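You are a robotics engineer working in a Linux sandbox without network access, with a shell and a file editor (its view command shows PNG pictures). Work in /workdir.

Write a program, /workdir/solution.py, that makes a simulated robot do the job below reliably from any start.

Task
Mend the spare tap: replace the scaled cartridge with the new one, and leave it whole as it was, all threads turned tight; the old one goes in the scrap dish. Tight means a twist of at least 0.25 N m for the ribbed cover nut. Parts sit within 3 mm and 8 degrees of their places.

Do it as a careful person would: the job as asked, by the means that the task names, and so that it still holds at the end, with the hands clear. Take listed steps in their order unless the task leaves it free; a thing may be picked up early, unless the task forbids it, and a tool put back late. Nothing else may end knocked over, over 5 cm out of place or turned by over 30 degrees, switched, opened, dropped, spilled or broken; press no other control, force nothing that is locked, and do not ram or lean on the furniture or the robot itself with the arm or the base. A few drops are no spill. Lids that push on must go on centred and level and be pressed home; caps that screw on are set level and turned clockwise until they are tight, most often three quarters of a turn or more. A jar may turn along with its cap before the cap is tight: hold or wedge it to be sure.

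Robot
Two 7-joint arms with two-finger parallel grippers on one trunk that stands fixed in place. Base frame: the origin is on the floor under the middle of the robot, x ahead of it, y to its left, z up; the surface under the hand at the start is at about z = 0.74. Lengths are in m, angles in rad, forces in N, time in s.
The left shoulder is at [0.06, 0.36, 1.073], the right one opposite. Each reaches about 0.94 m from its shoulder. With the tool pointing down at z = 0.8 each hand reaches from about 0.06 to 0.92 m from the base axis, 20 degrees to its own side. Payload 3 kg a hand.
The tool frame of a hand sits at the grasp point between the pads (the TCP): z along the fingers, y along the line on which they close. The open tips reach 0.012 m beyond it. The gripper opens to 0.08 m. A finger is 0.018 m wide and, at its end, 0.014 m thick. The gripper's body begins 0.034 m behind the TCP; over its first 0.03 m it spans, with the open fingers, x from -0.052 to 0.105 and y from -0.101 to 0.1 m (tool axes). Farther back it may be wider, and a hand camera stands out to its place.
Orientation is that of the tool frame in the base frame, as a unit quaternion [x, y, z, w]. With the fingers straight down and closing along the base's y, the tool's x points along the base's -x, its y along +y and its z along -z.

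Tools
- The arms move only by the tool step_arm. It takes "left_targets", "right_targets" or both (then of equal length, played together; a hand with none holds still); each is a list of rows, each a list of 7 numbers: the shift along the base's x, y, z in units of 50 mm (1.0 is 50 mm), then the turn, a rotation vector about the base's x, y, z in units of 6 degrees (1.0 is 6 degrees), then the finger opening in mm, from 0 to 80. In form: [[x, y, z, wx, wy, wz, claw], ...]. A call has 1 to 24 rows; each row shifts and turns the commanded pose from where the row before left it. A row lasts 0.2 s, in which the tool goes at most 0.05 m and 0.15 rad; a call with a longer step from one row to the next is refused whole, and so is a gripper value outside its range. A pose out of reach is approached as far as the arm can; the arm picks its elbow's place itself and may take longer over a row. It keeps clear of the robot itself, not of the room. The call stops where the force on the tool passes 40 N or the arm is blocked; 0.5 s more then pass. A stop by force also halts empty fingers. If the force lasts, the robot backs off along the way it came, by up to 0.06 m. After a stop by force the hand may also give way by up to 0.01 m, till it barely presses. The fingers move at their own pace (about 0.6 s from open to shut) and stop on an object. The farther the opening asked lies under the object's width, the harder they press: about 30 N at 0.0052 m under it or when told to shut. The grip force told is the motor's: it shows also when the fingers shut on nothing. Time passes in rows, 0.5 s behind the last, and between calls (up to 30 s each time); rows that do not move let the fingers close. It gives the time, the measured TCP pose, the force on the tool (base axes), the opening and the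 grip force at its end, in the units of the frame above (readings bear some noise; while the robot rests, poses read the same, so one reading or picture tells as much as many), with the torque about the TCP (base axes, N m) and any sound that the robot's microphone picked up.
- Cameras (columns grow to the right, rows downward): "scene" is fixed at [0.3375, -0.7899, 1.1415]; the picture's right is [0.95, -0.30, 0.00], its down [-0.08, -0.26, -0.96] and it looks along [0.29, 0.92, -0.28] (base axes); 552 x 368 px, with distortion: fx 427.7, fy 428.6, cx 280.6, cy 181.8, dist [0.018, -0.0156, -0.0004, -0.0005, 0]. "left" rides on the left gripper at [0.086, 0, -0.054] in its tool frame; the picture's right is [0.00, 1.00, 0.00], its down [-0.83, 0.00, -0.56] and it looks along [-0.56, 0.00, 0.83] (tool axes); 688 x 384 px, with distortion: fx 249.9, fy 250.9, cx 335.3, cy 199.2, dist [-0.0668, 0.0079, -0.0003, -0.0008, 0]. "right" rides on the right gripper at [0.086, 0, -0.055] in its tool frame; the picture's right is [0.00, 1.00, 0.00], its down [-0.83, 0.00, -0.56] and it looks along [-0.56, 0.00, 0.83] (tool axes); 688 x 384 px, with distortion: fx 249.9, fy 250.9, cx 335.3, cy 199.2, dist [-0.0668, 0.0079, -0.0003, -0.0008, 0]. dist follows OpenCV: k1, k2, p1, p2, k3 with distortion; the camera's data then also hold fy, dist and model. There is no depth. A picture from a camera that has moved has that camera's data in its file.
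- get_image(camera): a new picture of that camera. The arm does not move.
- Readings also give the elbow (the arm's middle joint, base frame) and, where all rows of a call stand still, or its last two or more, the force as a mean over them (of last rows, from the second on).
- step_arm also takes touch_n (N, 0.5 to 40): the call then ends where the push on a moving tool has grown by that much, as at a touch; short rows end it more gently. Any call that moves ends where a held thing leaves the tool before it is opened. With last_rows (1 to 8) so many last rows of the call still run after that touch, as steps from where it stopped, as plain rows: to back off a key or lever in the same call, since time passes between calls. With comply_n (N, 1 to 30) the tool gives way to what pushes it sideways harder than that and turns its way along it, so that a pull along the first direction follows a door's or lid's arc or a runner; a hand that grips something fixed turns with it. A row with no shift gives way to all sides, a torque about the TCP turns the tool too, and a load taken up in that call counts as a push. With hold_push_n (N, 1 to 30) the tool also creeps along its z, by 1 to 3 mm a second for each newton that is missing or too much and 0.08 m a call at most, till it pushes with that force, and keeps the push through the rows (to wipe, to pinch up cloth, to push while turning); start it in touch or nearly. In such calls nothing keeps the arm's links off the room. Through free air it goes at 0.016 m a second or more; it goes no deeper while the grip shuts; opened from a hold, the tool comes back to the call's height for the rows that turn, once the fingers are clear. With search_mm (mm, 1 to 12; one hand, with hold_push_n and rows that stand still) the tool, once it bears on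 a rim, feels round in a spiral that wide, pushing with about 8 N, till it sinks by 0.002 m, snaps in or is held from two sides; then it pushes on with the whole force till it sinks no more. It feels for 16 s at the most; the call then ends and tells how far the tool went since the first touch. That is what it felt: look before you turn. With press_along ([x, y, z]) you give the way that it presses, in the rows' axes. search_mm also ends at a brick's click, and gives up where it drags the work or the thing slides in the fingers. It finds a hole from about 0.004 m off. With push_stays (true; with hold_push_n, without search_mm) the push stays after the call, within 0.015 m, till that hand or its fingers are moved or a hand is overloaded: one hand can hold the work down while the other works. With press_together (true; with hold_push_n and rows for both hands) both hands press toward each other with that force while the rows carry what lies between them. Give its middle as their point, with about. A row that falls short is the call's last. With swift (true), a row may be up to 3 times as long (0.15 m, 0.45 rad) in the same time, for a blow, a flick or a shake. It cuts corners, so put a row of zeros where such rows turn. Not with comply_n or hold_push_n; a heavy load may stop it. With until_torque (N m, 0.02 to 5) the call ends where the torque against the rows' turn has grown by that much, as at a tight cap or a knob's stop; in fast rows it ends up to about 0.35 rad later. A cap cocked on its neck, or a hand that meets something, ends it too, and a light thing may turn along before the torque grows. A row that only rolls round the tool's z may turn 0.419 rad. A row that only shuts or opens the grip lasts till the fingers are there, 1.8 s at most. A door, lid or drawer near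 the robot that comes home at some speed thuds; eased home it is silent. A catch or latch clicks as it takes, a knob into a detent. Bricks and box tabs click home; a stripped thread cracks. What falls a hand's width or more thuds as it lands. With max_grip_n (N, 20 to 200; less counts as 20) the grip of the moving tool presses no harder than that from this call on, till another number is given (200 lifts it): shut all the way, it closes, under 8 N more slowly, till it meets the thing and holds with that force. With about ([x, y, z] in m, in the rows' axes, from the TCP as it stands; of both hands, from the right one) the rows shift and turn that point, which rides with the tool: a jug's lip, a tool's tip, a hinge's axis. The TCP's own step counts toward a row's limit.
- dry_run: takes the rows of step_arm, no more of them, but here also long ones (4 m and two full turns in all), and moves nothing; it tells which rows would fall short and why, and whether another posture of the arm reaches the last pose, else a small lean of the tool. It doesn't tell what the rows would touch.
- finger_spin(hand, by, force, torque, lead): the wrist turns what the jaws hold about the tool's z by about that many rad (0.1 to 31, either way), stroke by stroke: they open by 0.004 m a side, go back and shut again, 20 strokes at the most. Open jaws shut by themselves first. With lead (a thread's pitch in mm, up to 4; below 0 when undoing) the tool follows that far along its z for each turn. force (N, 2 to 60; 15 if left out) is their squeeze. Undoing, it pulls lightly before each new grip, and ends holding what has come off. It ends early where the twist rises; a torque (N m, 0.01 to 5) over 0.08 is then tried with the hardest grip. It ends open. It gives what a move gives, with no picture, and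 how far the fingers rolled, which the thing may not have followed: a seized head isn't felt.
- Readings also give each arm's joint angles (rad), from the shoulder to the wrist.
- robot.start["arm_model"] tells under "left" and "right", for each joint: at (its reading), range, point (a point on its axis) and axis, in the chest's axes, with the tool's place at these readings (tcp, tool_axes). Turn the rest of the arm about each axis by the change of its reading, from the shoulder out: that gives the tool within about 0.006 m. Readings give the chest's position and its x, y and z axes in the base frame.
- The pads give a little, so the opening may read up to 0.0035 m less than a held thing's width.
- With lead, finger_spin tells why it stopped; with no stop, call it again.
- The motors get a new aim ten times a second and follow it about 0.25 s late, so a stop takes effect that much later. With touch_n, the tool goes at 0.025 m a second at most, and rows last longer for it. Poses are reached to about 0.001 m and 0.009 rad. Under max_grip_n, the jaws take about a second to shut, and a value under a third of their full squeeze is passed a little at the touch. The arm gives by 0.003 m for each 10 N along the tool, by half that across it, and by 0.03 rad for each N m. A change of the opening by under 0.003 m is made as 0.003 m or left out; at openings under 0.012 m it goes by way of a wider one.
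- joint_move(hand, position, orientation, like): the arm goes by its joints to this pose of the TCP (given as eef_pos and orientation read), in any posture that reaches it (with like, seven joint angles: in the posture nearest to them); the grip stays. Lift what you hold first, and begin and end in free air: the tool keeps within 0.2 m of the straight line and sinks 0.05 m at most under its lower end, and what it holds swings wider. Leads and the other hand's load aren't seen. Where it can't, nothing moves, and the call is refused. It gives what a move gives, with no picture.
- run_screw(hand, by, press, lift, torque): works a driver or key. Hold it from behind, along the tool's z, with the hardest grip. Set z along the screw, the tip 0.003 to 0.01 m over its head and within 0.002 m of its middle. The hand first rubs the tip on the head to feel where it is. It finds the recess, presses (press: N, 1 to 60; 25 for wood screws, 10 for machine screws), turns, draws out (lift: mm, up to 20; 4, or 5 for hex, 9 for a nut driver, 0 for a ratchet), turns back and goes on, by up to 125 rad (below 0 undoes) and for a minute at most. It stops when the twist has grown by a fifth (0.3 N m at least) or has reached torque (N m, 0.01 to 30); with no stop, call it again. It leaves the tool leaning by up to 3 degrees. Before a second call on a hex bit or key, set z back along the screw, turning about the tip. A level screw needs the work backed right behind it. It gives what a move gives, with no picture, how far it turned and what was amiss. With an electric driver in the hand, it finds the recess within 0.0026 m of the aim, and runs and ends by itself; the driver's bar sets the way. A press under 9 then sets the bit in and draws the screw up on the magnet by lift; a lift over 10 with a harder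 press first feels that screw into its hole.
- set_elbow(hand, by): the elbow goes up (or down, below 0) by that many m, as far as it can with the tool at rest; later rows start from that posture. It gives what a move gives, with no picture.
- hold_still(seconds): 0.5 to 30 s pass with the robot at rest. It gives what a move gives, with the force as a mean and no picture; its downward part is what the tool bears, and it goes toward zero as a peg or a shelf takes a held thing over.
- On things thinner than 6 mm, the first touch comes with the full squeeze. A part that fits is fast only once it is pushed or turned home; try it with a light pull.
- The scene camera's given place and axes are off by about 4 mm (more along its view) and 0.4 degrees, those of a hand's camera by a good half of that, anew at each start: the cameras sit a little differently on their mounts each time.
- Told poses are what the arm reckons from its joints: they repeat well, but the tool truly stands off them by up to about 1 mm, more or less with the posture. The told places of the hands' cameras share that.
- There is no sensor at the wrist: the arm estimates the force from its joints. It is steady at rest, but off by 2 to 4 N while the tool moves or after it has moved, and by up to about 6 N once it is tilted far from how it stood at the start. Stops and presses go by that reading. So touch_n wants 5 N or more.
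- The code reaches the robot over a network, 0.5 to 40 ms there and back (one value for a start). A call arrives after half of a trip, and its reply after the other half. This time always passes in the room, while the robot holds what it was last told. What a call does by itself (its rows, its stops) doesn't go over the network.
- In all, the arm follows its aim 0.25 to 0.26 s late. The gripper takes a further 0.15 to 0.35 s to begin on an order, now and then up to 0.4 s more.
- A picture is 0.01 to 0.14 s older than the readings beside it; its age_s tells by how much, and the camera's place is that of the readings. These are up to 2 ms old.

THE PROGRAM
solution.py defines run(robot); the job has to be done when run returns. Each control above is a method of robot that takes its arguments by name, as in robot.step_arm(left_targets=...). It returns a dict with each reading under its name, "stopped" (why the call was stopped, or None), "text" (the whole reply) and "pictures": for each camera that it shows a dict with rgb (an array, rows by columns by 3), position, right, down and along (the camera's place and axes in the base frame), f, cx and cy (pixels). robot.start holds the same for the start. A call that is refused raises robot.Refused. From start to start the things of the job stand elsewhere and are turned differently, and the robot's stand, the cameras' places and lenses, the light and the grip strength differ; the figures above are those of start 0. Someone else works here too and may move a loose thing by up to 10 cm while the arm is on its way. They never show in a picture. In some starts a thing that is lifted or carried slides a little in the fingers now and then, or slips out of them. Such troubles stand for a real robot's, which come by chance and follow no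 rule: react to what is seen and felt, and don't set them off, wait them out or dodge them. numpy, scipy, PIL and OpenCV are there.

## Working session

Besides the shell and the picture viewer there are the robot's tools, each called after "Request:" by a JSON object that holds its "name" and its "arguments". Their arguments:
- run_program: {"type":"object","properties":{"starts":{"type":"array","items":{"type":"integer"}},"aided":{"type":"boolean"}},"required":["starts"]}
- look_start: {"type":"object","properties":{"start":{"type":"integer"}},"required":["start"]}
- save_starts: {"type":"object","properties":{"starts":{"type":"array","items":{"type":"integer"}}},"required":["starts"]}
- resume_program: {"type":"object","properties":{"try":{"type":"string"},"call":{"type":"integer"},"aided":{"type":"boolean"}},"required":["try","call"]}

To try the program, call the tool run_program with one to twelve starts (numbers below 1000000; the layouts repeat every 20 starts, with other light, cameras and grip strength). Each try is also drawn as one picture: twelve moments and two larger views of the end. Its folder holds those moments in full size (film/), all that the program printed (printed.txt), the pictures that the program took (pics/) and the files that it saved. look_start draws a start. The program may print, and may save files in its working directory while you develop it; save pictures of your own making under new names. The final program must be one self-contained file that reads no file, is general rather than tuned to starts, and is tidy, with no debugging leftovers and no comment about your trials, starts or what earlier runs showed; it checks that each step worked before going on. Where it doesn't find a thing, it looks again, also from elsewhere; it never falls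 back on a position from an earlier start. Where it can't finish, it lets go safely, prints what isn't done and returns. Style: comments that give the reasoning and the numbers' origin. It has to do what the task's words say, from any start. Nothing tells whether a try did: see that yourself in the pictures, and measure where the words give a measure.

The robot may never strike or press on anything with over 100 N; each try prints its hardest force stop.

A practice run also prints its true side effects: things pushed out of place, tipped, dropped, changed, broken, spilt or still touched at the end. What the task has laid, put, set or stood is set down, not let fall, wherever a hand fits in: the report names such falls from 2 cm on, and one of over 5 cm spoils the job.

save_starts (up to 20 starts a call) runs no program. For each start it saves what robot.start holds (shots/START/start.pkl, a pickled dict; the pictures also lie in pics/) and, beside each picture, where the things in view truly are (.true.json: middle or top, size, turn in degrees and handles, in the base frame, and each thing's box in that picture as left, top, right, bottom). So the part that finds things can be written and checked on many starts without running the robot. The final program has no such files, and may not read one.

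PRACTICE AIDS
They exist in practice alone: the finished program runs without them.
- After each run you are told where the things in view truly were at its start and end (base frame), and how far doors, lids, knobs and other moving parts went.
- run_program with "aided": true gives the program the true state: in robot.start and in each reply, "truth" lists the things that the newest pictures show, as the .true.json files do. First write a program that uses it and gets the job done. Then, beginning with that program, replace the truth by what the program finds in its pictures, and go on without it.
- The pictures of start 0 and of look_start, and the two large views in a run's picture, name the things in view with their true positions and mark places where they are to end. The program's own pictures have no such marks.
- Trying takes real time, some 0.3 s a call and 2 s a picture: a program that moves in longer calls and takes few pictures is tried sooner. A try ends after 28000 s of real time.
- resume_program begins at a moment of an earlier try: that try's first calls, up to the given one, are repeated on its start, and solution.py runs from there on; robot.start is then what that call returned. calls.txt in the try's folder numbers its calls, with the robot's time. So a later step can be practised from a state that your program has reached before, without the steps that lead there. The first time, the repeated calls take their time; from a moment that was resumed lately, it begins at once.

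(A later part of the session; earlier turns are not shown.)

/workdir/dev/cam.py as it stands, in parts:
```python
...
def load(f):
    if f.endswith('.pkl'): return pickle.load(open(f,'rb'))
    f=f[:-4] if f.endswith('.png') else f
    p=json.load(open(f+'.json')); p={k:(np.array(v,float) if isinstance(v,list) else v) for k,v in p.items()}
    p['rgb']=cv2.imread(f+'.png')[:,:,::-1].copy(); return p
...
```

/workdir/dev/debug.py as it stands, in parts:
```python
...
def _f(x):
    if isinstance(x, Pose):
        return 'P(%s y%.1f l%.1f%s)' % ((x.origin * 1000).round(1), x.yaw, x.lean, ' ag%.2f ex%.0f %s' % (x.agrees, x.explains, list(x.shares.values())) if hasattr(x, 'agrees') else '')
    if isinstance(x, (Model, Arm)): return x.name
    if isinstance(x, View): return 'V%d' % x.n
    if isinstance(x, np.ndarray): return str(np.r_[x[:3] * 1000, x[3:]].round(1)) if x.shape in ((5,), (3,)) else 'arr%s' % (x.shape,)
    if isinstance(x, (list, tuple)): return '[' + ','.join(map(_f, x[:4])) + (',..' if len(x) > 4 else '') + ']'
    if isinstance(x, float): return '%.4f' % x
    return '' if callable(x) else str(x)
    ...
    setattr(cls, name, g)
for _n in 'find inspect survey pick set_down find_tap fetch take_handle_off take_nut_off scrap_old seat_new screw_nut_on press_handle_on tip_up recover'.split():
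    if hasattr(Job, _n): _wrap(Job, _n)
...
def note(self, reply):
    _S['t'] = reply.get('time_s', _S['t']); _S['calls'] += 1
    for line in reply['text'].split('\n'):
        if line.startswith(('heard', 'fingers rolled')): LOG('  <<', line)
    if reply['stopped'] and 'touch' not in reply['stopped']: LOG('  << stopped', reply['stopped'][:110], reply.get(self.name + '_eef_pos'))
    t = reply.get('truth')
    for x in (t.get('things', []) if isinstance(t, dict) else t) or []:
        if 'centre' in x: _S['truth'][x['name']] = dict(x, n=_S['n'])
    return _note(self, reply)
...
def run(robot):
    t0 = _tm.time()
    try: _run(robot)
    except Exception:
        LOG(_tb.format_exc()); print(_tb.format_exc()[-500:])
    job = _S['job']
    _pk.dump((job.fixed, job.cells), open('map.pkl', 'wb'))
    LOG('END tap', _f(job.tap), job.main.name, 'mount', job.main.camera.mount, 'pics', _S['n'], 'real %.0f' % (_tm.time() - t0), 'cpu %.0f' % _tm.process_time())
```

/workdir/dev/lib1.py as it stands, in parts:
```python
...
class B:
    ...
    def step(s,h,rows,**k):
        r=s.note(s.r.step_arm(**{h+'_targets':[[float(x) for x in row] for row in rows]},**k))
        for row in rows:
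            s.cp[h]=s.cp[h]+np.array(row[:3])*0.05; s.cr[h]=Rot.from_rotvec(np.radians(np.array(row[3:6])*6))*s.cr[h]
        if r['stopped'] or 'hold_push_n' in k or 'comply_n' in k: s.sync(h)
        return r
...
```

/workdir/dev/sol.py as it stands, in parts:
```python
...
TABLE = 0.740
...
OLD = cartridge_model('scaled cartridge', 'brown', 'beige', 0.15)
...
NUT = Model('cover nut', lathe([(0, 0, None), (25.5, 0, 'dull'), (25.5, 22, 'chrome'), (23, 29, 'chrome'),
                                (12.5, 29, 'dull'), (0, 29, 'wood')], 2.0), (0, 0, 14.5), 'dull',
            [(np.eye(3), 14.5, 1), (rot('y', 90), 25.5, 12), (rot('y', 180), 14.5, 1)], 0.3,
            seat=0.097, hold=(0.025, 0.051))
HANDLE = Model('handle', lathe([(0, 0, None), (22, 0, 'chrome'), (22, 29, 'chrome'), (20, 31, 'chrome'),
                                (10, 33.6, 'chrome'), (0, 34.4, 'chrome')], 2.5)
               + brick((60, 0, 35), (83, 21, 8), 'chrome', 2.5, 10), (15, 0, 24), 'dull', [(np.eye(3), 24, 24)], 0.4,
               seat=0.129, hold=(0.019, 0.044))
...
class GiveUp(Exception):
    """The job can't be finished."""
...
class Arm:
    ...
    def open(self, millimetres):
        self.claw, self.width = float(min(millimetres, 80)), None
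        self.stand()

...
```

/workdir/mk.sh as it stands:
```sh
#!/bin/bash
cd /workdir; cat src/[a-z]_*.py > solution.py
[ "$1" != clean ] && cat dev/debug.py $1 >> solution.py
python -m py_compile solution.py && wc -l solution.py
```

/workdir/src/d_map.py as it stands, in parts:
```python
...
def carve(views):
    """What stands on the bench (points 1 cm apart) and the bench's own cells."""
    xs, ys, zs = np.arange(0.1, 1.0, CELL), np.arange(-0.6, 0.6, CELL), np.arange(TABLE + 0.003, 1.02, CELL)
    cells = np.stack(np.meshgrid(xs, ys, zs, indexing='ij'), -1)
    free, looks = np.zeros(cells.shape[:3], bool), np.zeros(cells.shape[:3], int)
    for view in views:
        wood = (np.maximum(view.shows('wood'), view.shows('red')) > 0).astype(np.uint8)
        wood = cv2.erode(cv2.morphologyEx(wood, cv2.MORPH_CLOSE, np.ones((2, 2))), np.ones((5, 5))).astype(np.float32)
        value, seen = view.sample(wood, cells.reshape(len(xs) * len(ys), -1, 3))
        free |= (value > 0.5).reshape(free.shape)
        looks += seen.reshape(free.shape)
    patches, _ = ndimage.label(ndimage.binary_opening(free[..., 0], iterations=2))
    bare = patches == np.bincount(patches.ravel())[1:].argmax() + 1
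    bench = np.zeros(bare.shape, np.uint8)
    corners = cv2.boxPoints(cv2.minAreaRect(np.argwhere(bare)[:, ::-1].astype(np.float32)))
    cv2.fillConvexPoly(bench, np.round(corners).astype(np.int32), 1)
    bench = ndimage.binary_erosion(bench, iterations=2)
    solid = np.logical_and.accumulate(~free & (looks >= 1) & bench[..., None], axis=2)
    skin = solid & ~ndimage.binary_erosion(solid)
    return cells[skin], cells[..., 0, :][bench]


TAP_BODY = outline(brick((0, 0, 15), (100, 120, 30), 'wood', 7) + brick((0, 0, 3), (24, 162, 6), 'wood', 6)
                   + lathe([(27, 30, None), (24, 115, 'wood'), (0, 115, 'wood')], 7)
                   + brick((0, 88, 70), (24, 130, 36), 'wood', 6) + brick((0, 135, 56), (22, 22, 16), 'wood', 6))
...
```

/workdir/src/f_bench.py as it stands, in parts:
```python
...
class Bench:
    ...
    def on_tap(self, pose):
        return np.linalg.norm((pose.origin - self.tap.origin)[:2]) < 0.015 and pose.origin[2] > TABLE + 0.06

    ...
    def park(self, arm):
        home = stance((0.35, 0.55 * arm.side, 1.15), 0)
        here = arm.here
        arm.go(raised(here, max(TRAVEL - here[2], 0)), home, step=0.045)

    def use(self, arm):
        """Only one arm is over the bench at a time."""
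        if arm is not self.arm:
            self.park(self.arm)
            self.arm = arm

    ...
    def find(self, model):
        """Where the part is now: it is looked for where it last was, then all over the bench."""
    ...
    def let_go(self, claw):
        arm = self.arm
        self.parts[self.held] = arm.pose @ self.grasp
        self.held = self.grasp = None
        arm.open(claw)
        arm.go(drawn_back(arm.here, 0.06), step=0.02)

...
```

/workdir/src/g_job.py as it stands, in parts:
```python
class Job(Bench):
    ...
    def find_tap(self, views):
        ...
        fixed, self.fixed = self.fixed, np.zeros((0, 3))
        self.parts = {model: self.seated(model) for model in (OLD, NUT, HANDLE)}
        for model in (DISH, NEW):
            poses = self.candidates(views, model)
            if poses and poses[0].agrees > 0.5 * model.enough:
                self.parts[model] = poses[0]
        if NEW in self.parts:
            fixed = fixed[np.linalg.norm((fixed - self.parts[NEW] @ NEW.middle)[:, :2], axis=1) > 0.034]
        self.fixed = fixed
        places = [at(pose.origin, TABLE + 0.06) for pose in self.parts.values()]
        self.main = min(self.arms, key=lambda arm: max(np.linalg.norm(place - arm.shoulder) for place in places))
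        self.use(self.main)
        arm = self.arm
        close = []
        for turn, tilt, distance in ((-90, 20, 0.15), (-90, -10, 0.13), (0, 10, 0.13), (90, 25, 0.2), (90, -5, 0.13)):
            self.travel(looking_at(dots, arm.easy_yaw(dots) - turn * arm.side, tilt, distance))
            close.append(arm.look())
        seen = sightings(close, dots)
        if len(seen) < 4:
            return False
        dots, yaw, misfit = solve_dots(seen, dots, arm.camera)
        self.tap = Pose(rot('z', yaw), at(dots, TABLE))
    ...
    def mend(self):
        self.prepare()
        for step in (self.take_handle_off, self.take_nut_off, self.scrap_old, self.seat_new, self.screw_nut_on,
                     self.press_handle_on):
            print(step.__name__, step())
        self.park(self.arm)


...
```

```bash
cd /workdir && python - <<'E'
import re
def sub(f,a,b):
    s=open(f).read(); assert s.count(a)==1,(f,a,s.count(a)); open(f,'w').write(s.replace(a,b))
sub('src/f_bench.py',"0.35, 0.55 * arm.side","0.35, 0.50 * arm.side")
sub('src/d_map.py',"""    solid = np.logical_and.accumulate(~free & (looks >= 1) & bench[..., None], axis=2)
""","""    layers = np.logical_and.accumulate(~free & (looks >= 1) & bench[..., None], axis=2).sum(2)
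    closed = ndimage.grey_closing(layers, 5)
    solid = np.arange(len(zs)) < np.where(closed > 13, closed, layers)[..., None]
""")
sub('src/g_job.py',"""        self.fixed = fixed
        places""","""        tap = np.vstack([self.tap @ TAP_BODY, self.parts[HANDLE] @ HANDLE.outline])
        self.fixed = fixed[cKDTree(tap[:, :2]).query(fixed[:, :2])[0] > 0.03]
        places""")
sub('src/g_job.py',"""            print(step.__name__, step())
        self.park(self.arm)
""","""            self.persist(step)
        self.park(self.arm)

    def persist(self, step):
        for _ in range(6):
            try:
                self.recover()
                if step():
                    return
            except (Slipped, Blocked):
                pass
        raise GiveUp(str(step))

    def recover(self):
        arm = self.arm
        if self.held and not arm.width:
            model = self.held
            self.let_go(70)
            self.parts[model].origin[2] = TABLE
            pose = self.find(model)
            if pose.lean > 20 and model is not OLD:
                raise GiveUp('lying ' + model.name)
""")
sub('src/g_job.py',"""        self.use(self.main)
        arm, hub =""","""        if not self.on_tap(self.parts[HANDLE]):
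            return True
        self.use(self.main)
        arm, hub =""")
sub('src/g_job.py',"""        self.use(self.main)
        arm = self.arm
        self.nut_top""","""        if not self.on_tap(self.parts[NUT]):
            return True
        self.use(self.main)
        arm = self.arm
        self.nut_top""")
sub('src/g_job.py',"""        self.use(self.main)
        arm = self.arm
        self.stem_top""","""        if not self.on_tap(self.parts[OLD]):
            return True
        self.use(self.main)
        arm = self.arm
        self.stem_top""")
sub('dev/debug.py',"""    if reply['stopped'] and 'touch' not in reply['stopped']:""","""    if reply['stopped'] and 'as was asked' not in reply['stopped']:""")
sub('dev/debug.py',"""' tip_up recover'""" if False else "press_handle_on tip_up recover","press_handle_on tip_up")
sub('dev/debug.py',"""x[:4])) + (',..' if len(x) > 4 else '')""","""x[:2])) + (',..' if len(x) > 2 else '')""")
sub('dev/debug.py',"print(_tb.format_exc()[-500:])","print(_tb.format_exc()[-150:])")
E
./mk.sh; cat runs/013_start41/log.txt | cut -c1-260 | grep -A1 in_hand | head -30; python -c "
import pickle;d=pickle.load(open('/workdir/runs/013_start41/V025.pkl','rb'));print(d['truth'])" | cut -c1-1800
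```

```text
1228 solution.py
 300     in_hand() -> P([-1.1  0.1 62.9] y0.0 l176.6) T[0.566, 0.172, 0.774] y-94.0 t0 z[0.74, 0.809] @V18 hand [567.3 172.1 803.5  -4.    0.1] grasp P([ 0.1  0.  63.5] y0.0 l179.9)
 301    -> True 
 305   in_hand() -> P([ 3.1  0.1 64.5] y0.0 l175.3) T[0.467, 0.074, 0.901] y-89.0 t0 z[0.867, 0.936] @V19 hand [468.3  74.  930.5   0.3   0.2] grasp P([ 0.1  0.  63.5] y0.0 l179.9)
 309       << stopped stopped in row 11 (left hand): the force on the tool changed by as much as was asked; the commanded pose now l [0.4684, 0.074, 0.8886]
--
 338     in_hand() -> P([-1.4  0.2 23.8] y104.8 l176.5) T[0.449, 0.25, 0.755] y26.0 t0 z[0.74, 0.769] @V23 hand [449.  249.2 764.2 -75.2   0.3] grasp P([-0.1  0.  24.2] y104.8 l179.7)
 339    -> True 
 344   in_hand() -> P([-3.8 -0.2 22.4] y104.2 l163.6) T[0.467, 0.073, 0.922] y121.0 t1 z[0.907, 0.937] @V24 hand [467.7  72.7 931.4  19.8  -0.2] grasp P([-0.1  0.  24.2] y104.8 l179.7)
 348       << stopped stopped in row 11 (left hand): the force on the tool changed by as much as was asked; the commanded pose now l [0.4683, 0.074, 0.8673]
--
 462     in_hand() -> P([-2.4  0.2 18.3] y-1.8 l177.1) T[0.316, -0.046, 0.763] y-101.0 t0 z[0.74, 0.786] @V28 hand [355.3 -53.4 759.3 -12.4   0.2] grasp P([ 0.2  0.  19.3] y-0.4 l179.7)
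 463    -> True 
 466   in_hand() -> P([-2.3 -0.  16.7] y-1.6 l177.1) T[0.428, 0.074, 0.929] y-89.0 t0 z[0.906, 0.952] @V29 hand [468.3  74.3 925.   -0.1   0.2] grasp P([ 0.2  0.  19.3] y-0.4 l179.7)
 472       << stopped stopped in row 10 (left hand): the force on the tool changed by as much as was asked; the commanded pose now l [0.4682, 0.074, 0.8894]
{'new cartridge': {'name': 'new cartridge', 'centre': [0.466, 0.074, 0.859], 'size': [0.035, 0.038, 0.069], 'yaw': -90.0, 'tilt': 0, 'foot_top_z': [0.825, 0.894], 'n': 25}, 'ribbed cover nut': {'name': 'ribbed cover nut', 'centre': [0.468, 0.074, 0.852], 'size': [0.051, 0.051, 0.029], 'yaw': 107.0, 'tilt': 0, 'foot_top_z': [0.837, 0.866], 'n': 25}, 'tap handle': {'name': 'tap handle', 'centre': [0.316, -0.045, 0.763], 'size': [0.044, 0.123, 0.046], 'yaw': -101.0, 'tilt': 0, 'foot_top_z': [0.74, 0.786], 'n': 25}, 'filter housing': {'name': 'filter housing', 'centre': [0.503, 0.369, 0.8], 'size': [0.055, 0.055, 0.12], 'yaw': 90.0, 'tilt': 0, 'foot_top_z': [0.74, 0.86], 'n': 25}, 'swan-neck spout': {'name': 'swan-neck spout', 'centre': [0.3, 0.436, 0.833], 'size': [0.019, 0.07, 0.171], 'yaw': -90.0, 'tilt': 2, 'foot_top_z': [0.746, 0.919], 'n': 25}, 'red tea towel': {'name': 'red tea towel', 'centre': [0.478, -0.514, 0.763], 'corners': [[0.344, -0.486, 0.751], [0.445, -0.635, 0.754], [0.566, -0.603, 0.757], [0.613, -0.434, 0.741]], 'top_z': 0.825, 'own_corners': [[0.444, -0.43, 0.741], [0.385, -0.519, 0.742], [0.445, -0.635, 0.754], [0.613, -0.434, 0.741]], 'lies_open': 0.19, 'n': 25}, 'leaflet': {'name': 'leaflet', 'centre': [0.725, 0.191, 0.873], 'size': [0.42, 0.193, 0.265], 'yaw': -85.0, 'tilt': 0, 'foot_top_z': [0.74, 1.005], 'n': 25}, 'inlet elbow': {'name': 'inlet elbow', 'centre': [0.336, 0.486, 0.769], 'size': [0.018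, 0.034, 0.042], 'yaw': -90.0, 'tilt': 1, 'foot_top_z': [0.748, 0.79], 'n': 25}, 'fitting stand': {'name': 'fitting stand', 'centre': [0.328, 0.484, 0.752], 'size': [0.15, 0.07, 0.024], 'yaw': -90.0, 'tilt': 0, 'foot_top_z': [0.74, 0.764], 'n': 25}, 'scrap dish': {'name': 'scrap dish', 'centre': [0.324, 0.173, 0.751], 'size': [0.11, 0.085, 0.022], 'yaw
```

Request:
{"name": "run_program", "arguments": {"starts": [42,43,44,45,46,47,48,49,50,51,52,53], "aided": true}}

```text
start 42: the program ran to its end; ended at 603 s after 259 calls; force stops 2, the hardest at 40 N; side effects: none; picture: runs/014_start42/film.png
truly, at the start (base frame, m): new cartridge middle [0.286, 0.085, 0.774], turned -57.0 degrees; ribbed cover nut middle [0.468, 0.074, 0.852], turned -90.0 degrees; tap handle middle [0.429, 0.074, 0.892], turned -90.0 degrees; scrap dish top [0.374, -0.054, 0.744], turned 109.0 degrees; filter housing middle [0.503, 0.369, 0.8], turned 90.0 degrees; filter housing middle [0.573, 0.459, 0.8], turned 90.0 degrees; filter housing middle [0.453, 0.459, 0.8], turned 90.0 degrees; swan-neck spout middle [0.3, 0.436, 0.833], turned -90.0 degrees; leaflet middle [0.751, 0.104, 0.873], turned -92.0 degrees
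truly, at the end (base frame, m): ribbed cover nut middle [0.468, 0.074, 0.852], turned -88.0 degrees; tap handle middle [0.429, 0.074, 0.892], turned -90.0 degrees; scaled cartridge middle [0.374, -0.051, 0.778], turned -143.0 degrees; scrap dish top [0.374, -0.054, 0.744], turned 109.0 degrees; swan-neck spout middle [0.3, 0.436, 0.833], turned -90.0 degrees; filter housing middle [0.453, 0.459, 0.8], turned 90.0 degrees; filter housing middle [0.503, 0.369, 0.8], turned 90.0 degrees; red tea towel middle [0.478, -0.514, 0.763], its own corners [[0.444, -0.43, 0.741], [0.386, -0.519, 0.742], [0.445, -0.635, 0.754], [0.613, -0.434, 0.741]], 19% lying open; filter housing middle [0.573, 0.459, 0.8], turned 90.0 degrees

start 43: the program ran to its end; ended at 692 s after 363 calls; force stops 6, the hardest at 47 N; side effects: none; picture: runs/014_start43/film.png
truly, at the start (base frame, m): new cartridge middle [0.383, 0.121, 0.774], turned 32.0 degrees; ribbed cover nut middle [0.468, -0.076, 0.852], turned -90.0 degrees; tap handle middle [0.429, -0.076, 0.892], turned -90.0 degrees; scrap dish top [0.343, -0.226, 0.744], turned 101.0 degrees; filter housing middle [0.503, 0.219, 0.8], turned 90.0 degrees; leaflet middle [0.726, -0.048, 0.873], turned -77.0 degrees; filter housing middle [0.573, 0.309, 0.8], turned 90.0 degrees; filter housing middle [0.453, 0.309, 0.8], turned 90.0 degrees
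truly, at the end (base frame, m): new cartridge middle [0.466, -0.076, 0.859], turned -91.0 degrees; ribbed cover nut middle [0.49, 0.1, 0.754], turned -41.0 degrees; tap handle middle [0.288, -0.052, 0.763], turned -84.0 degrees; scaled cartridge middle [0.338, -0.225, 0.778], turned -124.0 degrees; scrap dish top [0.343, -0.226, 0.744], turned 101.0 degrees; leaflet middle [0.746, 0.564, 0.873], turned -90.0 degrees; red tea towel middle [0.478, -0.664, 0.763], its own corners [[0.444, -0.58, 0.741], [0.386, -0.669, 0.742], [0.445, -0.785, 0.754], [0.613, -0.584, 0.741]], 19% lying open
y", line 1136, in persist
    raise GiveUp(str(step))
<run_path>.GiveUp: <bound method _wrap.<locals>.g of <<run_path>.Job object at 0x7fb1937b5550>>

start 44: the program ran to its end; ended at 563 s after 261 calls; force stops 0; side effects: none; picture: runs/014_start44/film.png
truly, at the start (base frame, m): new cartridge middle [0.61, -0.088, 0.774], turned 40.0 degrees; ribbed cover nut middle [0.468, -0.026, 0.852], turned -90.0 degrees; tap handle middle [0.429, -0.026, 0.892], turned -90.0 degrees; scrap dish top [0.339, -0.123, 0.744], turned -102.0 degrees; filter housing middle [0.503, 0.269, 0.8], turned 90.0 degrees; swan-neck spout middle [0.3, 0.336, 0.833], turned -90.0 degrees; filter housing middle [0.453, 0.359, 0.8], turned 90.0 degrees; filter housing middle [0.573, 0.359, 0.8], turned 90.0 degrees; red tea towel middle [0.478, -0.614, 0.763], its own corners [[0.444, -0.53, 0.741], [0.386, -0.619, 0.742], [0.445, -0.735, 0.754], [0.613, -0.534, 0.741]], 19% lying open
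truly, at the end (base frame, m): new cartridge middle [0.466, -0.026, 0.859], turned -89.0 degrees; ribbed cover nut middle [0.468, -0.026, 0.852], turned 144.0 degrees; tap handle middle [0.429, -0.026, 0.892], turned -90.0 degrees; scaled cartridge middle [0.34, -0.123, 0.778], turned -50.0 degrees; scrap dish top [0.339, -0.123, 0.744], turned -102.0 degrees; swan-neck spout middle [0.3, 0.336, 0.833], turned -90.0 degrees; filter housing middle [0.453, 0.359, 0.8], turned 90.0 degrees; vent stopper middle [0.328, 0.434, 0.764], turned -90.0 degrees; inlet elbow middle [0.336, 0.386, 0.769], turned -90.0 degrees; flow knob middle [0.328, 0.529, 0.75], turned 90.0 degrees; fitting stand middle [0.328, 0.384, 0.752], turned -90.0 degrees; red tea towel middle [0.478, -0.614, 0.763], its own corners [[0.444, -0.53, 0.741], [0.386, -0.619, 0.742], [0.445, -0.735, 0.754], [0.613, -0.534, 0.741]], 19% lying open; sealing ring middle [0.328, 0.666, 0.758], turned 90.0 degrees; filter housing middle [0.573, 0.359, 0.8], turned 90.0 degrees; filter housing middle [0.503, 0.269, 0.8], turned 90.0 degrees

start 45: the program ran to its end; ended at 609 s after 256 calls; force stops 0; side effects: none; picture: runs/014_start45/film.png
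truly, at the start (base frame, m): new cartridge middle [0.569, 0.125, 0.774], turned 126.0 degrees; ribbed cover nut middle [0.518, -0.026, 0.852], turned -90.0 degrees; tap handle middle [0.479, -0.026, 0.892], turned -90.0 degrees; scrap dish top [0.44, -0.17, 0.744], turned 95.0 degrees; filter housing middle [0.553, 0.269, 0.8], turned 90.0 degrees; swan-neck spout middle [0.35, 0.336, 0.833], turned -90.0 degrees; filter housing middle [0.503, 0.359, 0.8], turned 90.0 degrees; filter housing middle [0.623, 0.359, 0.8], turned 90.0 degrees; scrap dish middle [0.44, -0.17, 0.751], turned -85.0 degrees
truly, at the end (base frame, m): ribbed cover nut middle [0.518, -0.026, 0.852], turned -65.0 degrees; tap handle middle [0.479, -0.026, 0.893], turned -89.0 degrees; scaled cartridge middle [0.438, -0.167, 0.778], turned -145.0 degrees; scrap dish top [0.44, -0.17, 0.744], turned 95.0 degrees; filter housing middle [0.503, 0.359, 0.8], turned 90.0 degrees; red tea towel middle [0.528, -0.614, 0.763], its own corners [[0.494, -0.53, 0.741], [0.436, -0.619, 0.742], [0.495, -0.735, 0.754], [0.663, -0.534, 0.741]], 19% lying open

start 46: the program ran to its end; ended at 598 s after 265 calls; force stops 1, the hardest at 40 N; side effects: none; picture: runs/014_start46/film.png
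truly, at the start (base frame, m): new cartridge middle [0.578, 0.024, 0.774], turned 161.0 degrees; ribbed cover nut middle [0.468, 0.074, 0.852], turned -90.0 degrees; tap handle middle [0.429, 0.074, 0.892], turned -90.0 degrees; scrap dish top [0.385, -0.072, 0.744], turned 94.0 degrees; filter housing middle [0.503, 0.369, 0.8], turned 90.0 degrees; filter housing middle [0.573, 0.459, 0.8], turned 90.0 degrees; filter housing middle [0.453, 0.459, 0.8], turned 90.0 degrees; leaflet middle [0.765, 0.095, 0.873], turned -84.0 degrees; swan-neck spout middle [0.3, 0.436, 0.833], turned -90.0 degrees
truly, at the end (base frame, m): ribbed cover nut middle [0.468, 0.074, 0.852], turned -126.0 degrees; tap handle middle [0.429, 0.075, 0.892], turned -91.0 degrees; scaled cartridge middle [0.384, -0.071, 0.778], turned -128.0 degrees; scrap dish top [0.385, -0.072, 0.744], turned 94.0 degrees; swan-neck spout middle [0.3, 0.436, 0.833], turned -90.0 degrees; filter housing middle [0.453, 0.459, 0.8], turned 90.0 degrees; inlet elbow middle [0.336, 0.486, 0.769], turned -90.0 degrees; vent stopper middle [0.328, 0.534, 0.764], turned -90.0 degrees; filter housing middle [0.503, 0.369, 0.8], turned 90.0 degrees; fitting stand middle [0.328, 0.484, 0.752], turned -90.0 degrees; red tea towel middle [0.478, -0.514, 0.763], its own corners [[0.444, -0.43, 0.741], [0.385, -0.519, 0.742], [0.445, -0.635, 0.754], [0.613, -0.434, 0.741]], 19% lying open; filter housing middle [0.573, 0.459, 0.8], turned 90.0 degrees; flow knob middle [0.328, 0.629, 0.75], turned 90.0 degrees

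start 47: the program ran to its end; ended at 484 s after 244 calls; force stops 1, the hardest at 40 N; side effects: none; picture: runs/014_start47/film.png
truly, at the start (base frame, m): new cartridge middle [0.381, 0.079, 0.774], turned -109.0 degrees; ribbed cover nut middle [0.468, -0.126, 0.852], turned -90.0 degrees; tap handle middle [0.429, -0.126, 0.892], turned -90.0 degrees; scrap dish top [0.417, -0.269, 0.744], turned 63.0 degrees; filter housing middle [0.503, 0.169, 0.8], turned 90.0 degrees; filter housing middle [0.573, 0.259, 0.8], turned 90.0 degrees; filter housing middle [0.453, 0.259, 0.8], turned 90.0 degrees; swan-neck spout middle [0.3, 0.236, 0.833], turned -90.0 degrees; leaflet middle [0.786, -0.126, 0.873], turned -84.0 degrees
truly, at the end (base frame, m): new cartridge middle [0.467, -0.125, 0.859], turned -90.0 degrees; ribbed cover nut middle [0.468, -0.126, 0.852], turned 146.0 degrees; tap handle middle [0.429, -0.126, 0.892], turned -90.0 degrees; scaled cartridge middle [0.416, -0.269, 0.778], turned -166.0 degrees; scrap dish top [0.417, -0.269, 0.744], turned 63.0 degrees; flow knob middle [0.328, 0.429, 0.75], turned 90.0 degrees; swan-neck spout middle [0.3, 0.236, 0.833], turned -90.0 degrees; vent stopper middle [0.328, 0.334, 0.764], turned -90.0 degrees; sealing ring middle [0.328, 0.654, 0.758], turned 90.0 degrees; filter housing middle [0.453, 0.259, 0.8], turned 90.0 degrees; inlet elbow middle [0.336, 0.286, 0.769], turned -90.0 degrees; ring rest middle [0.328, 0.654, 0.748], turned -90.0 degrees

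start 48: the program ran to its end; ended at 616 s after 330 calls; force stops 0; side effects: none; picture: runs/014_start48/film.png
truly, at the start (base frame, m): new cartridge middle [0.306, 0.135, 0.774], turned -70.0 degrees; ribbed cover nut middle [0.468, 0.024, 0.852], turned -90.0 degrees; tap handle middle [0.429, 0.024, 0.892], turned -90.0 degrees; scrap dish top [0.321, -0.018, 0.744], turned 74.0 degrees; filter housing middle [0.503, 0.319, 0.8], turned 90.0 degrees; filter housing middle [0.453, 0.409, 0.8], turned 90.0 degrees; filter housing middle [0.573, 0.409, 0.8], turned 90.0 degrees; swan-neck spout middle [0.3, 0.386, 0.833], turned -90.0 degrees; leaflet middle [0.736, 0.095, 0.873], turned -76.0 degrees; inlet elbow middle [0.336, 0.436, 0.769], turned -90.0 degrees
truly, at the end (base frame, m): new cartridge middle [0.466, 0.024, 0.859], turned -90.0 degrees; ribbed cover nut middle [0.468, 0.024, 0.852], turned -19.0 degrees; tap handle middle [0.429, 0.024, 0.892], turned -90.0 degrees; scaled cartridge middle [0.318, -0.021, 0.778], turned -99.0 degrees; scrap dish top [0.317, -0.016, 0.744], turned 76.0 degrees; swan-neck spout middle [0.3, 0.386, 0.833], turned -90.0 degrees; filter housing middle [0.453, 0.409, 0.8], turned 90.0 degrees; inlet elbow middle [0.336, 0.436, 0.769], turned -90.0 degrees; flow knob middle [0.328, 0.579, 0.75], turned 90.0 degrees; fitting stand middle [0.328, 0.434, 0.752], turned -90.0 degrees; red tea towel middle [0.478, -0.564, 0.763], its own corners [[0.444, -0.48, 0.741], [0.385, -0.569, 0.742], [0.445, -0.685, 0.754], [0.613, -0.484, 0.741]], 19% lying open; filter housing middle [0.503, 0.319, 0.8], turned 90.0 degrees; filter housing middle [0.573, 0.409, 0.8], turned 90.0 degrees;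 sealing ring middle [0.328, 0.716, 0.758], turned 90.0 degrees

start 49: the program ran to its end; ended at 897 s after 445 calls; force stops 2, the hardest at 52 N; side effects: none; picture: runs/014_start49/film.png
truly, at the start (base frame, m): new cartridge middle [0.328, 0.042, 0.774], turned 45.0 degrees; ribbed cover nut middle [0.468, 0.074, 0.852], turned -90.0 degrees; tap handle middle [0.429, 0.074, 0.892], turned -90.0 degrees; scrap dish top [0.374, -0.077, 0.744], turned 106.0 degrees; filter housing middle [0.503, 0.369, 0.8], turned 90.0 degrees; leaflet middle [0.723, 0.145, 0.873], turned -74.0 degrees; scrap dish middle [0.374, -0.077, 0.751], turned -74.0 degrees; filter housing middle [0.453, 0.459, 0.8], turned 90.0 degrees; filter housing middle [0.573, 0.459, 0.8], turned 90.0 degrees; swan-neck spout middle [0.3, 0.436, 0.833], turned -90.0 degrees
truly, at the end (base frame, m): new cartridge middle [0.466, 0.074, 0.859], turned -90.0 degrees; ribbed cover nut middle [0.468, 0.074, 0.852], turned 112.0 degrees; tap handle middle [0.317, 0.201, 0.763], turned -90.0 degrees; scaled cartridge middle [0.372, -0.075, 0.778], turned -130.0 degrees; scrap dish top [0.374, -0.077, 0.744], turned 106.0 degrees; red tea towel middle [0.478, -0.514, 0.763], its own corners [[0.444, -0.43, 0.741], [0.386, -0.519, 0.742], [0.445, -0.635, 0.754], [0.613, -0.434, 0.741]], 19% lying open; swan-neck spout middle [0.3, 0.436, 0.833], turned -90.0 degrees; filter housing middle [0.453, 0.459, 0.8], turned 90.0 degrees; inlet elbow middle [0.336, 0.486, 0.769], turned -90.0 degrees; filter housing middle [0.503, 0.369, 0.8], turned 90.0 degrees; fitting stand middle [0.328, 0.484, 0.752], turned -90.0 degrees; filter housing middle [0.573, 0.459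, 0.8], turned 90.0 degrees; flow knob middle [0.328, 0.629, 0.75], turned 90.0 degrees
y", line 1136, in persist
    raise GiveUp(str(step))
<run_path>.GiveUp: <bound method _wrap.<locals>.g of <<run_path>.Job object at 0x7f95a97b9550>>

start 50: the program ran to its end; ended at 486 s after 238 calls; force stops 0; side effects: none; picture: runs/014_start50/film.png
truly, at the start (base frame, m): new cartridge middle [0.381, 0.062, 0.774], turned -88.0 degrees; ribbed cover nut middle [0.518, 0.024, 0.852], turned -90.0 degrees; tap handle middle [0.479, 0.024, 0.892], turned -90.0 degrees; scrap dish top [0.467, -0.12, 0.744], turned 73.0 degrees; scrap dish middle [0.467, -0.12, 0.751], turned -107.0 degrees; filter housing middle [0.553, 0.319, 0.8], turned 90.0 degrees; leaflet middle [0.723, 0.042, 0.873], turned -89.0 degrees; swan-neck spout middle [0.35, 0.386, 0.833], turned -90.0 degrees
truly, at the end (base frame, m): ribbed cover nut middle [0.518, 0.024, 0.852], turned 78.0 degrees; tap handle middle [0.479, 0.023, 0.893], turned -89.0 degrees; scaled cartridge middle [0.466, -0.118, 0.778], turned -164.0 degrees; scrap dish top [0.467, -0.12, 0.744], turned 73.0 degrees; swan-neck spout middle [0.35, 0.386, 0.833], turned -90.0 degrees; inlet elbow middle [0.386, 0.436, 0.769], turned -90.0 degrees; vent stopper middle [0.378, 0.484, 0.764], turned -90.0 degrees; filter housing middle [0.503, 0.409, 0.8], turned 90.0 degrees; fitting stand middle [0.378, 0.434, 0.752], turned -90.0 degrees; red tea towel middle [0.528, -0.564, 0.763], its own corners [[0.494, -0.48, 0.741], [0.435, -0.569, 0.742], [0.495, -0.685, 0.754], [0.663, -0.484, 0.741]], 19% lying open; filter housing middle [0.553, 0.319, 0.8], turned 90.0 degrees; filter housing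 middle [0.623, 0.409, 0.8], turned 90.0 degrees; sealing ring middle [0.378, 0.716, 0.758], turned 90.0 degrees

start 51: the program ran to its end; ended at 486 s after 250 calls; force stops 0; side effects: none; picture: runs/014_start51/film.png
truly, at the start (base frame, m): new cartridge middle [0.661, 0.044, 0.774], turned -160.0 degrees; ribbed cover nut middle [0.618, 0.124, 0.852], turned -90.0 degrees; tap handle middle [0.579, 0.124, 0.892], turned -90.0 degrees; scrap dish top [0.519, 0.021, 0.744], turned 55.0 degrees; swan-neck spout middle [0.45, 0.486, 0.833], turned -90.0 degrees; filter housing middle [0.653, 0.419, 0.8], turned 90.0 degrees; filter housing middle [0.603, 0.509, 0.8], turned 90.0 degrees
truly, at the end (base frame, m): ribbed cover nut middle [0.618, 0.124, 0.852], turned 141.0 degrees; tap handle middle [0.579, 0.124, 0.892], turned -89.0 degrees; scaled cartridge middle [0.519, 0.023, 0.778], turned -6.0 degrees; scrap dish top [0.519, 0.021, 0.744], turned 55.0 degrees; swan-neck spout middle [0.45, 0.486, 0.833], turned -90.0 degrees; inlet elbow middle [0.486, 0.536, 0.769], turned -90.0 degrees; vent stopper middle [0.478, 0.584, 0.764], turned -90.0 degrees; filter housing middle [0.603, 0.509, 0.8], turned 90.0 degrees; fitting stand middle [0.478, 0.534, 0.752], turned -90.0 degrees

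start 52: the program ran to its end; ended at 711 s after 387 calls; force stops 4, the hardest at 57 N; side effects: none; picture: runs/014_start52/film.png
truly, at the start (base frame, m): new cartridge middle [0.576, 0.117, 0.774], turned 125.0 degrees; ribbed cover nut middle [0.518, -0.076, 0.852], turned -90.0 degrees; tap handle middle [0.479, -0.076, 0.892], turned -90.0 degrees; scrap dish top [0.418, 0.053, 0.744], turned -91.0 degrees; filter housing middle [0.623, 0.309, 0.8], turned 90.0 degrees; filter housing middle [0.553, 0.219, 0.8], turned 90.0 degrees; filter housing middle [0.503, 0.309, 0.8], turned 90.0 degrees; swan-neck spout middle [0.35, 0.286, 0.833], turned -90.0 degrees; inlet elbow middle [0.386, 0.336, 0.769], turned -90.0 degrees; fitting stand middle [0.378, 0.334, 0.752], turned -90.0 degrees; leaflet middle [0.805, -0.027, 0.873], turned -81.0 degrees; leaflet middle [0.797, 0.564, 0.873], turned -90.0 degrees
truly, at the end (base frame, m): ribbed cover nut middle [0.518, -0.076, 0.852], turned -3.0 degrees; tap handle middle [0.478, -0.077, 0.893], turned -90.0 degrees; scaled cartridge middle [0.416, 0.054, 0.778], turned -86.0 degrees; scrap dish top [0.418, 0.053, 0.744], turned -91.0 degrees; filter housing middle [0.622, 0.309, 0.8], turned 90.0 degrees; leaflet middle [0.83, 0.585, 0.873], turned -84.0 degrees; filter housing middle [0.553, 0.219, 0.8], turned 90.0 degrees; filter housing middle [0.503, 0.309, 0.8], turned 90.0 degrees; leaflet middle [0.805, -0.027, 0.873], turned -81.0 degrees; inlet elbow middle [0.386, 0.336, 0.769], turned -90.0 degrees; swan-neck spout middle [0.35, 0.286, 0.833], turned -90.0 degrees; fitting stand middle [0.378, 0.334, 0.752], turned -90.0 degrees; flow knob middle [0.378, 0.479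, 0.75], turned 90.0 degrees
y", line 1136, in persist
    raise GiveUp(str(step))
<run_path>.GiveUp: <bound method _wrap.<locals>.g of <<run_path>.Job object at 0x7f8f23bb5550>>

start 53: the program ran to its end; ended at 476 s after 272 calls; force stops 1, the hardest at 40 N; side effects: none; picture: runs/014_start53/film.png
truly, at the start (base frame, m): new cartridge middle [0.534, 0.207, 0.774], turned 178.0 degrees; ribbed cover nut middle [0.468, 0.024, 0.852], turned -90.0 degrees; tap handle middle [0.429, 0.024, 0.892], turned -90.0 degrees; scrap dish top [0.391, -0.122, 0.744], turned 56.0 degrees; filter housing middle [0.503, 0.319, 0.8], turned 90.0 degrees; filter housing middle [0.573, 0.409, 0.8], turned 90.0 degrees; leaflet middle [0.747, 0.116, 0.873], turned -81.0 degrees; filter housing middle [0.453, 0.409, 0.8], turned 90.0 degrees
truly, at the end (base frame, m): new cartridge middle [0.485, 0.024, 0.87], turned -95.0 degrees; ribbed cover nut middle [0.35, 0.16, 0.754], turned -132.0 degrees; tap handle middle [0.295, 0.043, 0.763], turned -97.0 degrees; scaled cartridge middle [0.391, -0.118, 0.778], turned -146.0 degrees; scrap dish top [0.391, -0.122, 0.744], turned 56.0 degrees; filter housing middle [0.573, 0.409, 0.8], turned 90.0 degrees; filter housing middle [0.453, 0.409, 0.8], turned 90.0 degrees; leaflet middle [0.746, 0.664, 0.873], turned -90.0 degrees; filter housing middle [0.503, 0.319, 0.8], turned 90.0 degrees; swan-neck spout middle [0.3, 0.386, 0.833], turned -90.0 degrees; leaflet middle [0.747, 0.116, 0.873], turned -81.0 degrees; red tea towel middle [0.478, -0.564, 0.763], its own corners [[0.444, -0.48, 0.741], [0.386, -0.569, 0.742], [0.445, -0.685, 0.754], [0.613, -0.484, 0.741]], 19% lying open
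olution.py", line 809, in find
    raise GiveUp(f'the {model.name} is nowhere to be seen')
<run_path>.GiveUp: the new cartridge is nowhere to be seen
```

```bash
cd /workdir && for s in 42 43 44 45 46 47 48 49 50 51 52 53; do echo "== $s $(tail -1 runs/014_start$s/log.txt | cut -c1-60)"; grep -E '!!|<< stopped|heard|^ *[0-9]+ +-> False' runs/014_start$s/log.txt | grep -v -E 'twist at the wrist|!! (take|seat|screw|press|scrap|fetch)' | cut -c1-150 | head -12; done
```

```text
== 42  603 END tap P([468.4  74.3 740. ] y-180.0 l0.0) left mount 
  82     << heard: pop
  98         << stopped stopped in row 13 (left hand): the force on the tool passed its limit at 40 N (the readings are from after the [0.4681, 0.075,
 484     << stopped the force on the tool passed its limit at 40 N (the readings are from after the stop); the commanded pose is n [0.4681, 0.0739, 0.
 548     << stopped the grip shut on nothing [0.4685, 0.0744, 0.8793]
 598         << heard: snap
== 43  692 END tap P([468.  -75.8 740. ] y-179.9 l0.0) right mount
  87     << heard: pop
 286         << stopped stopped in row 7 (right hand): the force on the tool passed its limit at 47 N (the readings are from after the [0.3419, -0.224
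 404           << stopped stopped in row 24 (left hand): the force on the tool passed its limit at 40 N (the readings are from after the [0.8764, 0.42
 404         !! inspect Blocked()
 404       !! find Blocked()
 458           << stopped stopped in row 24 (left hand): the force on the tool passed its limit at 40 N (the readings are from after the [0.8772, 0.41
 458         !! inspect Blocked()
 458       !! find Blocked()
 512           << stopped stopped in row 24 (left hand): the force on the tool passed its limit at 40 N (the readings are from after the [0.8769, 0.42
 512         !! inspect Blocked()
 512       !! find Blocked()
 563    -> False 
== 44  564 END tap P([467.5 -25.6 740. ] y-179.6 l0.0) right mount
  79     << heard: pop
 559         << heard: snap
== 45  609 END tap P([517.7 -25.4 740. ] y-179.2 l0.0) left mount 
  83     << heard: pop
== 46  598 END tap P([468.   73.8 740. ] y-179.9 l0.0) left mount 
  84     << heard: pop
 452     << stopped the force on the tool passed its limit at 40 N (the readings are from after the stop); the commanded pose is n [0.4679, 0.0738, 0.
 594         << heard: snap
== 47  484 END tap P([ 468.3 -125.6  740. ] y-179.6 l0.0) right mo
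  80     << heard: pop
  87         << stopped stopped in row 8 (right hand): the force on the tool passed its limit at 40 N (the readings are from after the [0.3348, -0.137
 480         << heard: snap
== 48  616 END tap P([468.2  24.1 740. ] y-179.0 l0.0) left mount 
  83     << heard: pop
  87       << heard: thud
  87       << stopped stopped in row 9 (left hand): the held thing left the tool; the commanded pose is now the measured one [0.4348, 0.1972, 0.9429]
  87     !! set_down Slipped()
 524  -> False 
 611         << heard: snap
== 49  896 END tap P([467.5  74.3 740. ] y-179.2 l0.0) left mount 
  85     << heard: pop
 273  -> False 
 659  -> False 
 743    -> False 
 743  -> False 
 754           << stopped stopped in row 9 (right hand): the force on the tool passed its limit at 52 N (the readings are from after the [0.4552, -0.3
 754         !! inspect Blocked()
 754       !! find Blocked()
 819    -> False 
 819  -> False 
 831           << stopped stopped in row 10 (right hand): the force on the tool passed its limit at 42 N (the readings are from after th [0.4721, -0.3
 831         !! inspect Blocked()
== 50  486 END tap P([517.4  23.6 740. ] y-179.7 l0.0) right mount
  81     << heard: pop
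== 51  486 END tap P([618.3 124.6 740. ] y-179.9 l0.0) left mount 
  80       << heard: pop
 481         << heard: snap
== 52  711 END tap P([518.3 -75.9 740. ] y-179.5 l0.0) left mount 
  84     << heard: pop
 334      -> False 
 334    -> False 
 334  -> False 
 557     !! feel_top Blocked()
 624         << stopped stopped in row 17 (left hand): the force on the tool passed its limit at 40 N (the readings are from after the [0.782, 0.3513,
 624       !! pick Blocked()
 662      -> False 
 662    -> False 
 662  -> False 
 697         << stopped stopped in row 5 (left hand): the force on the tool passed its limit at 44 N (the readings are from after the  [0.7514, 0.3541
 697       !! pick Blocked()
== 53  476 END tap P([468.7  24.5 740. ] y-179.0 l0.0) left mount 
  83     << heard: pop
  98         << stopped stopped in row 14 (left hand): the force on the tool passed its limit at 40 N (the readings are from after the [0.4678, 0.0245
 337  -> False 
 476       !! find GiveUp('the new cartridge is nowhere to be seen')
```

```bash
cd /workdir && L(){ awk -v a=$2 -v b=$3 '$1>=a && $1<=b' runs/014_start$1/log.txt | sed 's/the force on the tool passed its limit at/LIMIT/; s/(the readings are from after.* \[/[/' | cut -c1-200; echo; }; L 42 82 106; L 42 470 603; L 47 80 95; L 43 275 290;  grep -n -i -B1 -A3 "9[0-9]\.[0-9]* s\|^ *3[0-9] " runs/014_start42/calls.txt | head -20 | cut -c1-200
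```

```text
  82     << heard: pop
  82   set_down([[0.0736,[370. 220. 743.]],[0.0726,[420. 250. 743.]],..], 0.7400, -0.1145)
  89     lower([435.1 249.5 750.9  -2.   -0.1]) -> True @[435.9 249.8 758.6  -1.8   0. ] F[0.6, 1.0, 0.1] T0.01 op43.8 g26.7
  92    -> True 
  92  -> True 
  92 take_nut_off()
  98         << stopped stopped in row 13 (left hand): LIMIT 40 N [0.4681, 0.075, 0.8788]
  98     lower([468.3  74.2 870.    0.    0. ], 6.0000) -> True @[468.1  75.  878.8   0.    0. ] F[-0.8, 0.5, 2.4] T-0.06 op29.7 g0.6
  99   feel_top(0.8660, 30) -> 0.8668 

 484     << fingers rolled: 1.1
 484     << stopped LIMIT 40 N [0.4681, 0.0739, 0.8655]
 548     << fingers rolled: 7.854
 548     << stopped the grip shut on nothing [0.4685, 0.0744, 0.8793]
 562     lower([468.4  74.3 870.8   0.    0. ], 6.0000) -> True @[468.3  74.3 878.6   0.1  -0.1] F[0.4, 0.6, 1.0] T-0.05 op30.4 g0.0
 563   feel_top(0.8668, 30) -> 0.8666 
 563  -> True 
 563 press_handle_on()
 563   fetch(handle)
 563     find(handle)
 563       inspect(handle, [420.8 250.2 763.7])
 569         candidates([V25,V26], handle) -> [P([435.5 248.9 740. ] y177.4 l0.0 ag0.90 ex2893 [0.9]),P([435.8 248.9 740. ] y177.3 l0.0 ag0.89 ex2883 [0.89]),..] 
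 569        -> P([434.8 249.1 740. ] y177.5 l0.0 ag0.90 ex2895 [0.9]) T[0.395, 0.251, 0.763] y-92.0 t0 z[0.74, 0.786] @V26
 569      -> P([434.8 249.1 740. ] y177.5 l0.0 ag0.90 ex2895 [0.9]) T[0.395, 0.251, 0.763] y-92.0 t0 z[0.74, 0.786] @V26
 569     plan_pick(handle, P([434.8 249.1 740. ] y177.5 l0.0 ag0.90 ex2895 [0.9])) -> [0.0748,left,..] 
 569     pick(handle, P([434.8 249.1 740. ] y177.5 l0.0 ag0.90 ex2895 [0.9]), [0.0748,left,..])
 577       lower([434.8 249.1 759.   -2.5   0. ], 8.0000) -> False @[434.3 249.2 758.6  -2.4  -0.3] F[1.5, 0.8, 1.4] T0.07 op66.4 g0.2
 582       grip(0.0440) -> True @[434.4 249.6 758.6  -2.7   0.2] F[-0.7, 0.5, 1.7] T-0.02 op43.8 g26.0
 582      -> True 
 582     in_hand() -> P([-2.1 -0.1 16.8] y-1.3 l177.1) T[0.395, 0.251, 0.763] y-92.0 t0 z[0.74, 0.786] @V28 hand [434.4 249.6 758.6  -2.7   0.2] grasp P([-0.5  0.  18.6] y-0.2 l179.7)
 583    -> True 
 587   in_hand() -> P([-1.5  0.  15.6] y-1.1 l177.3) T[0.429, 0.073, 0.927] y-89.0 t0 z[0.904, 0.95] @V29 hand [468.1  73.8 923.    0.    0. ] grasp P([-0.5  0.  18.6] y-0.2 l179.7)
 590   lower([468.   74.3 879.6  -0.2   0.2], 12.0000) -> True @[468.3  74.4 888.7  -0.3  -0. ] F[0.5, 1.7, 0.4] T0.02 op43.8 g26.0
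 598         << heard: snap
 598     lower([468.4  74.3 907.6   0.    0. ], 25) -> True @[468.   74.  916.5   0.1   0. ] F[-0.2, 1.3, 1.2] T0.03 op0.0 g20.4
 599   feel_top(0.9036) -> 0.9045 
 599  -> True 
 603 END tap P([468.4  74.3 740. ] y-180.0 l0.0) left mount [-0.0003  0.0011  0.0013  0.0011 -0.0005 -0.0001] pics 30 real 621 cpu 21

  80     << heard: pop
  80   set_down([[0.0768,[ 320. -140.  743.]],[0.0755,[320. -80. 743.]],..], 0.7400, -0.1142)
  87         << stopped stopped in row 8 (right hand): LIMIT 40 N [0.3348, -0.1375, 0.7605]
  87     lower([ 334.3 -137.4  752.6   10.2   -0.1]) -> True @[ 334.8 -137.5  760.5   10.4    0.1] F[0.9, 0.7, -1.8] T-0.07 op42.8 g26.0
  90    -> True 
  90  -> True 
  90 take_nut_off()

 277     grip(0.0090) -> True @[467.9 -76.6 888.4  90.2   0. ] F[1.2, -1.0, 1.0] T0.09 op8.3 g39.7
 277    -> True 
 279   set_down([[-0.0074,[ 355.  -245.7  740. ]],[-0.0066,[ 344.2 -247.9  740. ]],..], 0.7440, 0.0000)
 286         << stopped stopped in row 7 (right hand): LIMIT 47 N [0.3419, -0.2245, 0.8073]
 286     lower([ 339.4 -227.   799.9   55.5    0. ]) -> True @[ 341.9 -224.5  807.3   55.5   -0.1] F[0.4, 0.3, 1.7] T0.15 op8.3 g40.3
 289    -> True 
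 289  -> True 
 289 seat_new()
 289   fetch(new cartridge)
 289     find(new cartridge)
 289       inspect(new cartridge, [380.4 121.3 765. ])

29-29 61.3 s step_arm
30:30 61.4 s get_image
31:31 65.5 s step_arm
32:32 65.6 s get_image
33:33 67.9 s step_arm
34:34 68.0 s get_image
35:35 73.4 s step_arm
36:36 74.5 s step_arm
37:37 77.7 s step_arm
38:38 78.4 s step_arm
39:39 80.2 s step_arm
40-40 81.9 s step_arm
41-41 83.6 s dry_run
42-42 87.2 s step_arm
43-43 89.2 s step_arm
44:44 90.3 s step_arm
45:45 91.5 s step_arm
46:46 94.0 s step_arm
47:47 94.7 s step_arm
48:48 97.9 s step_arm
```

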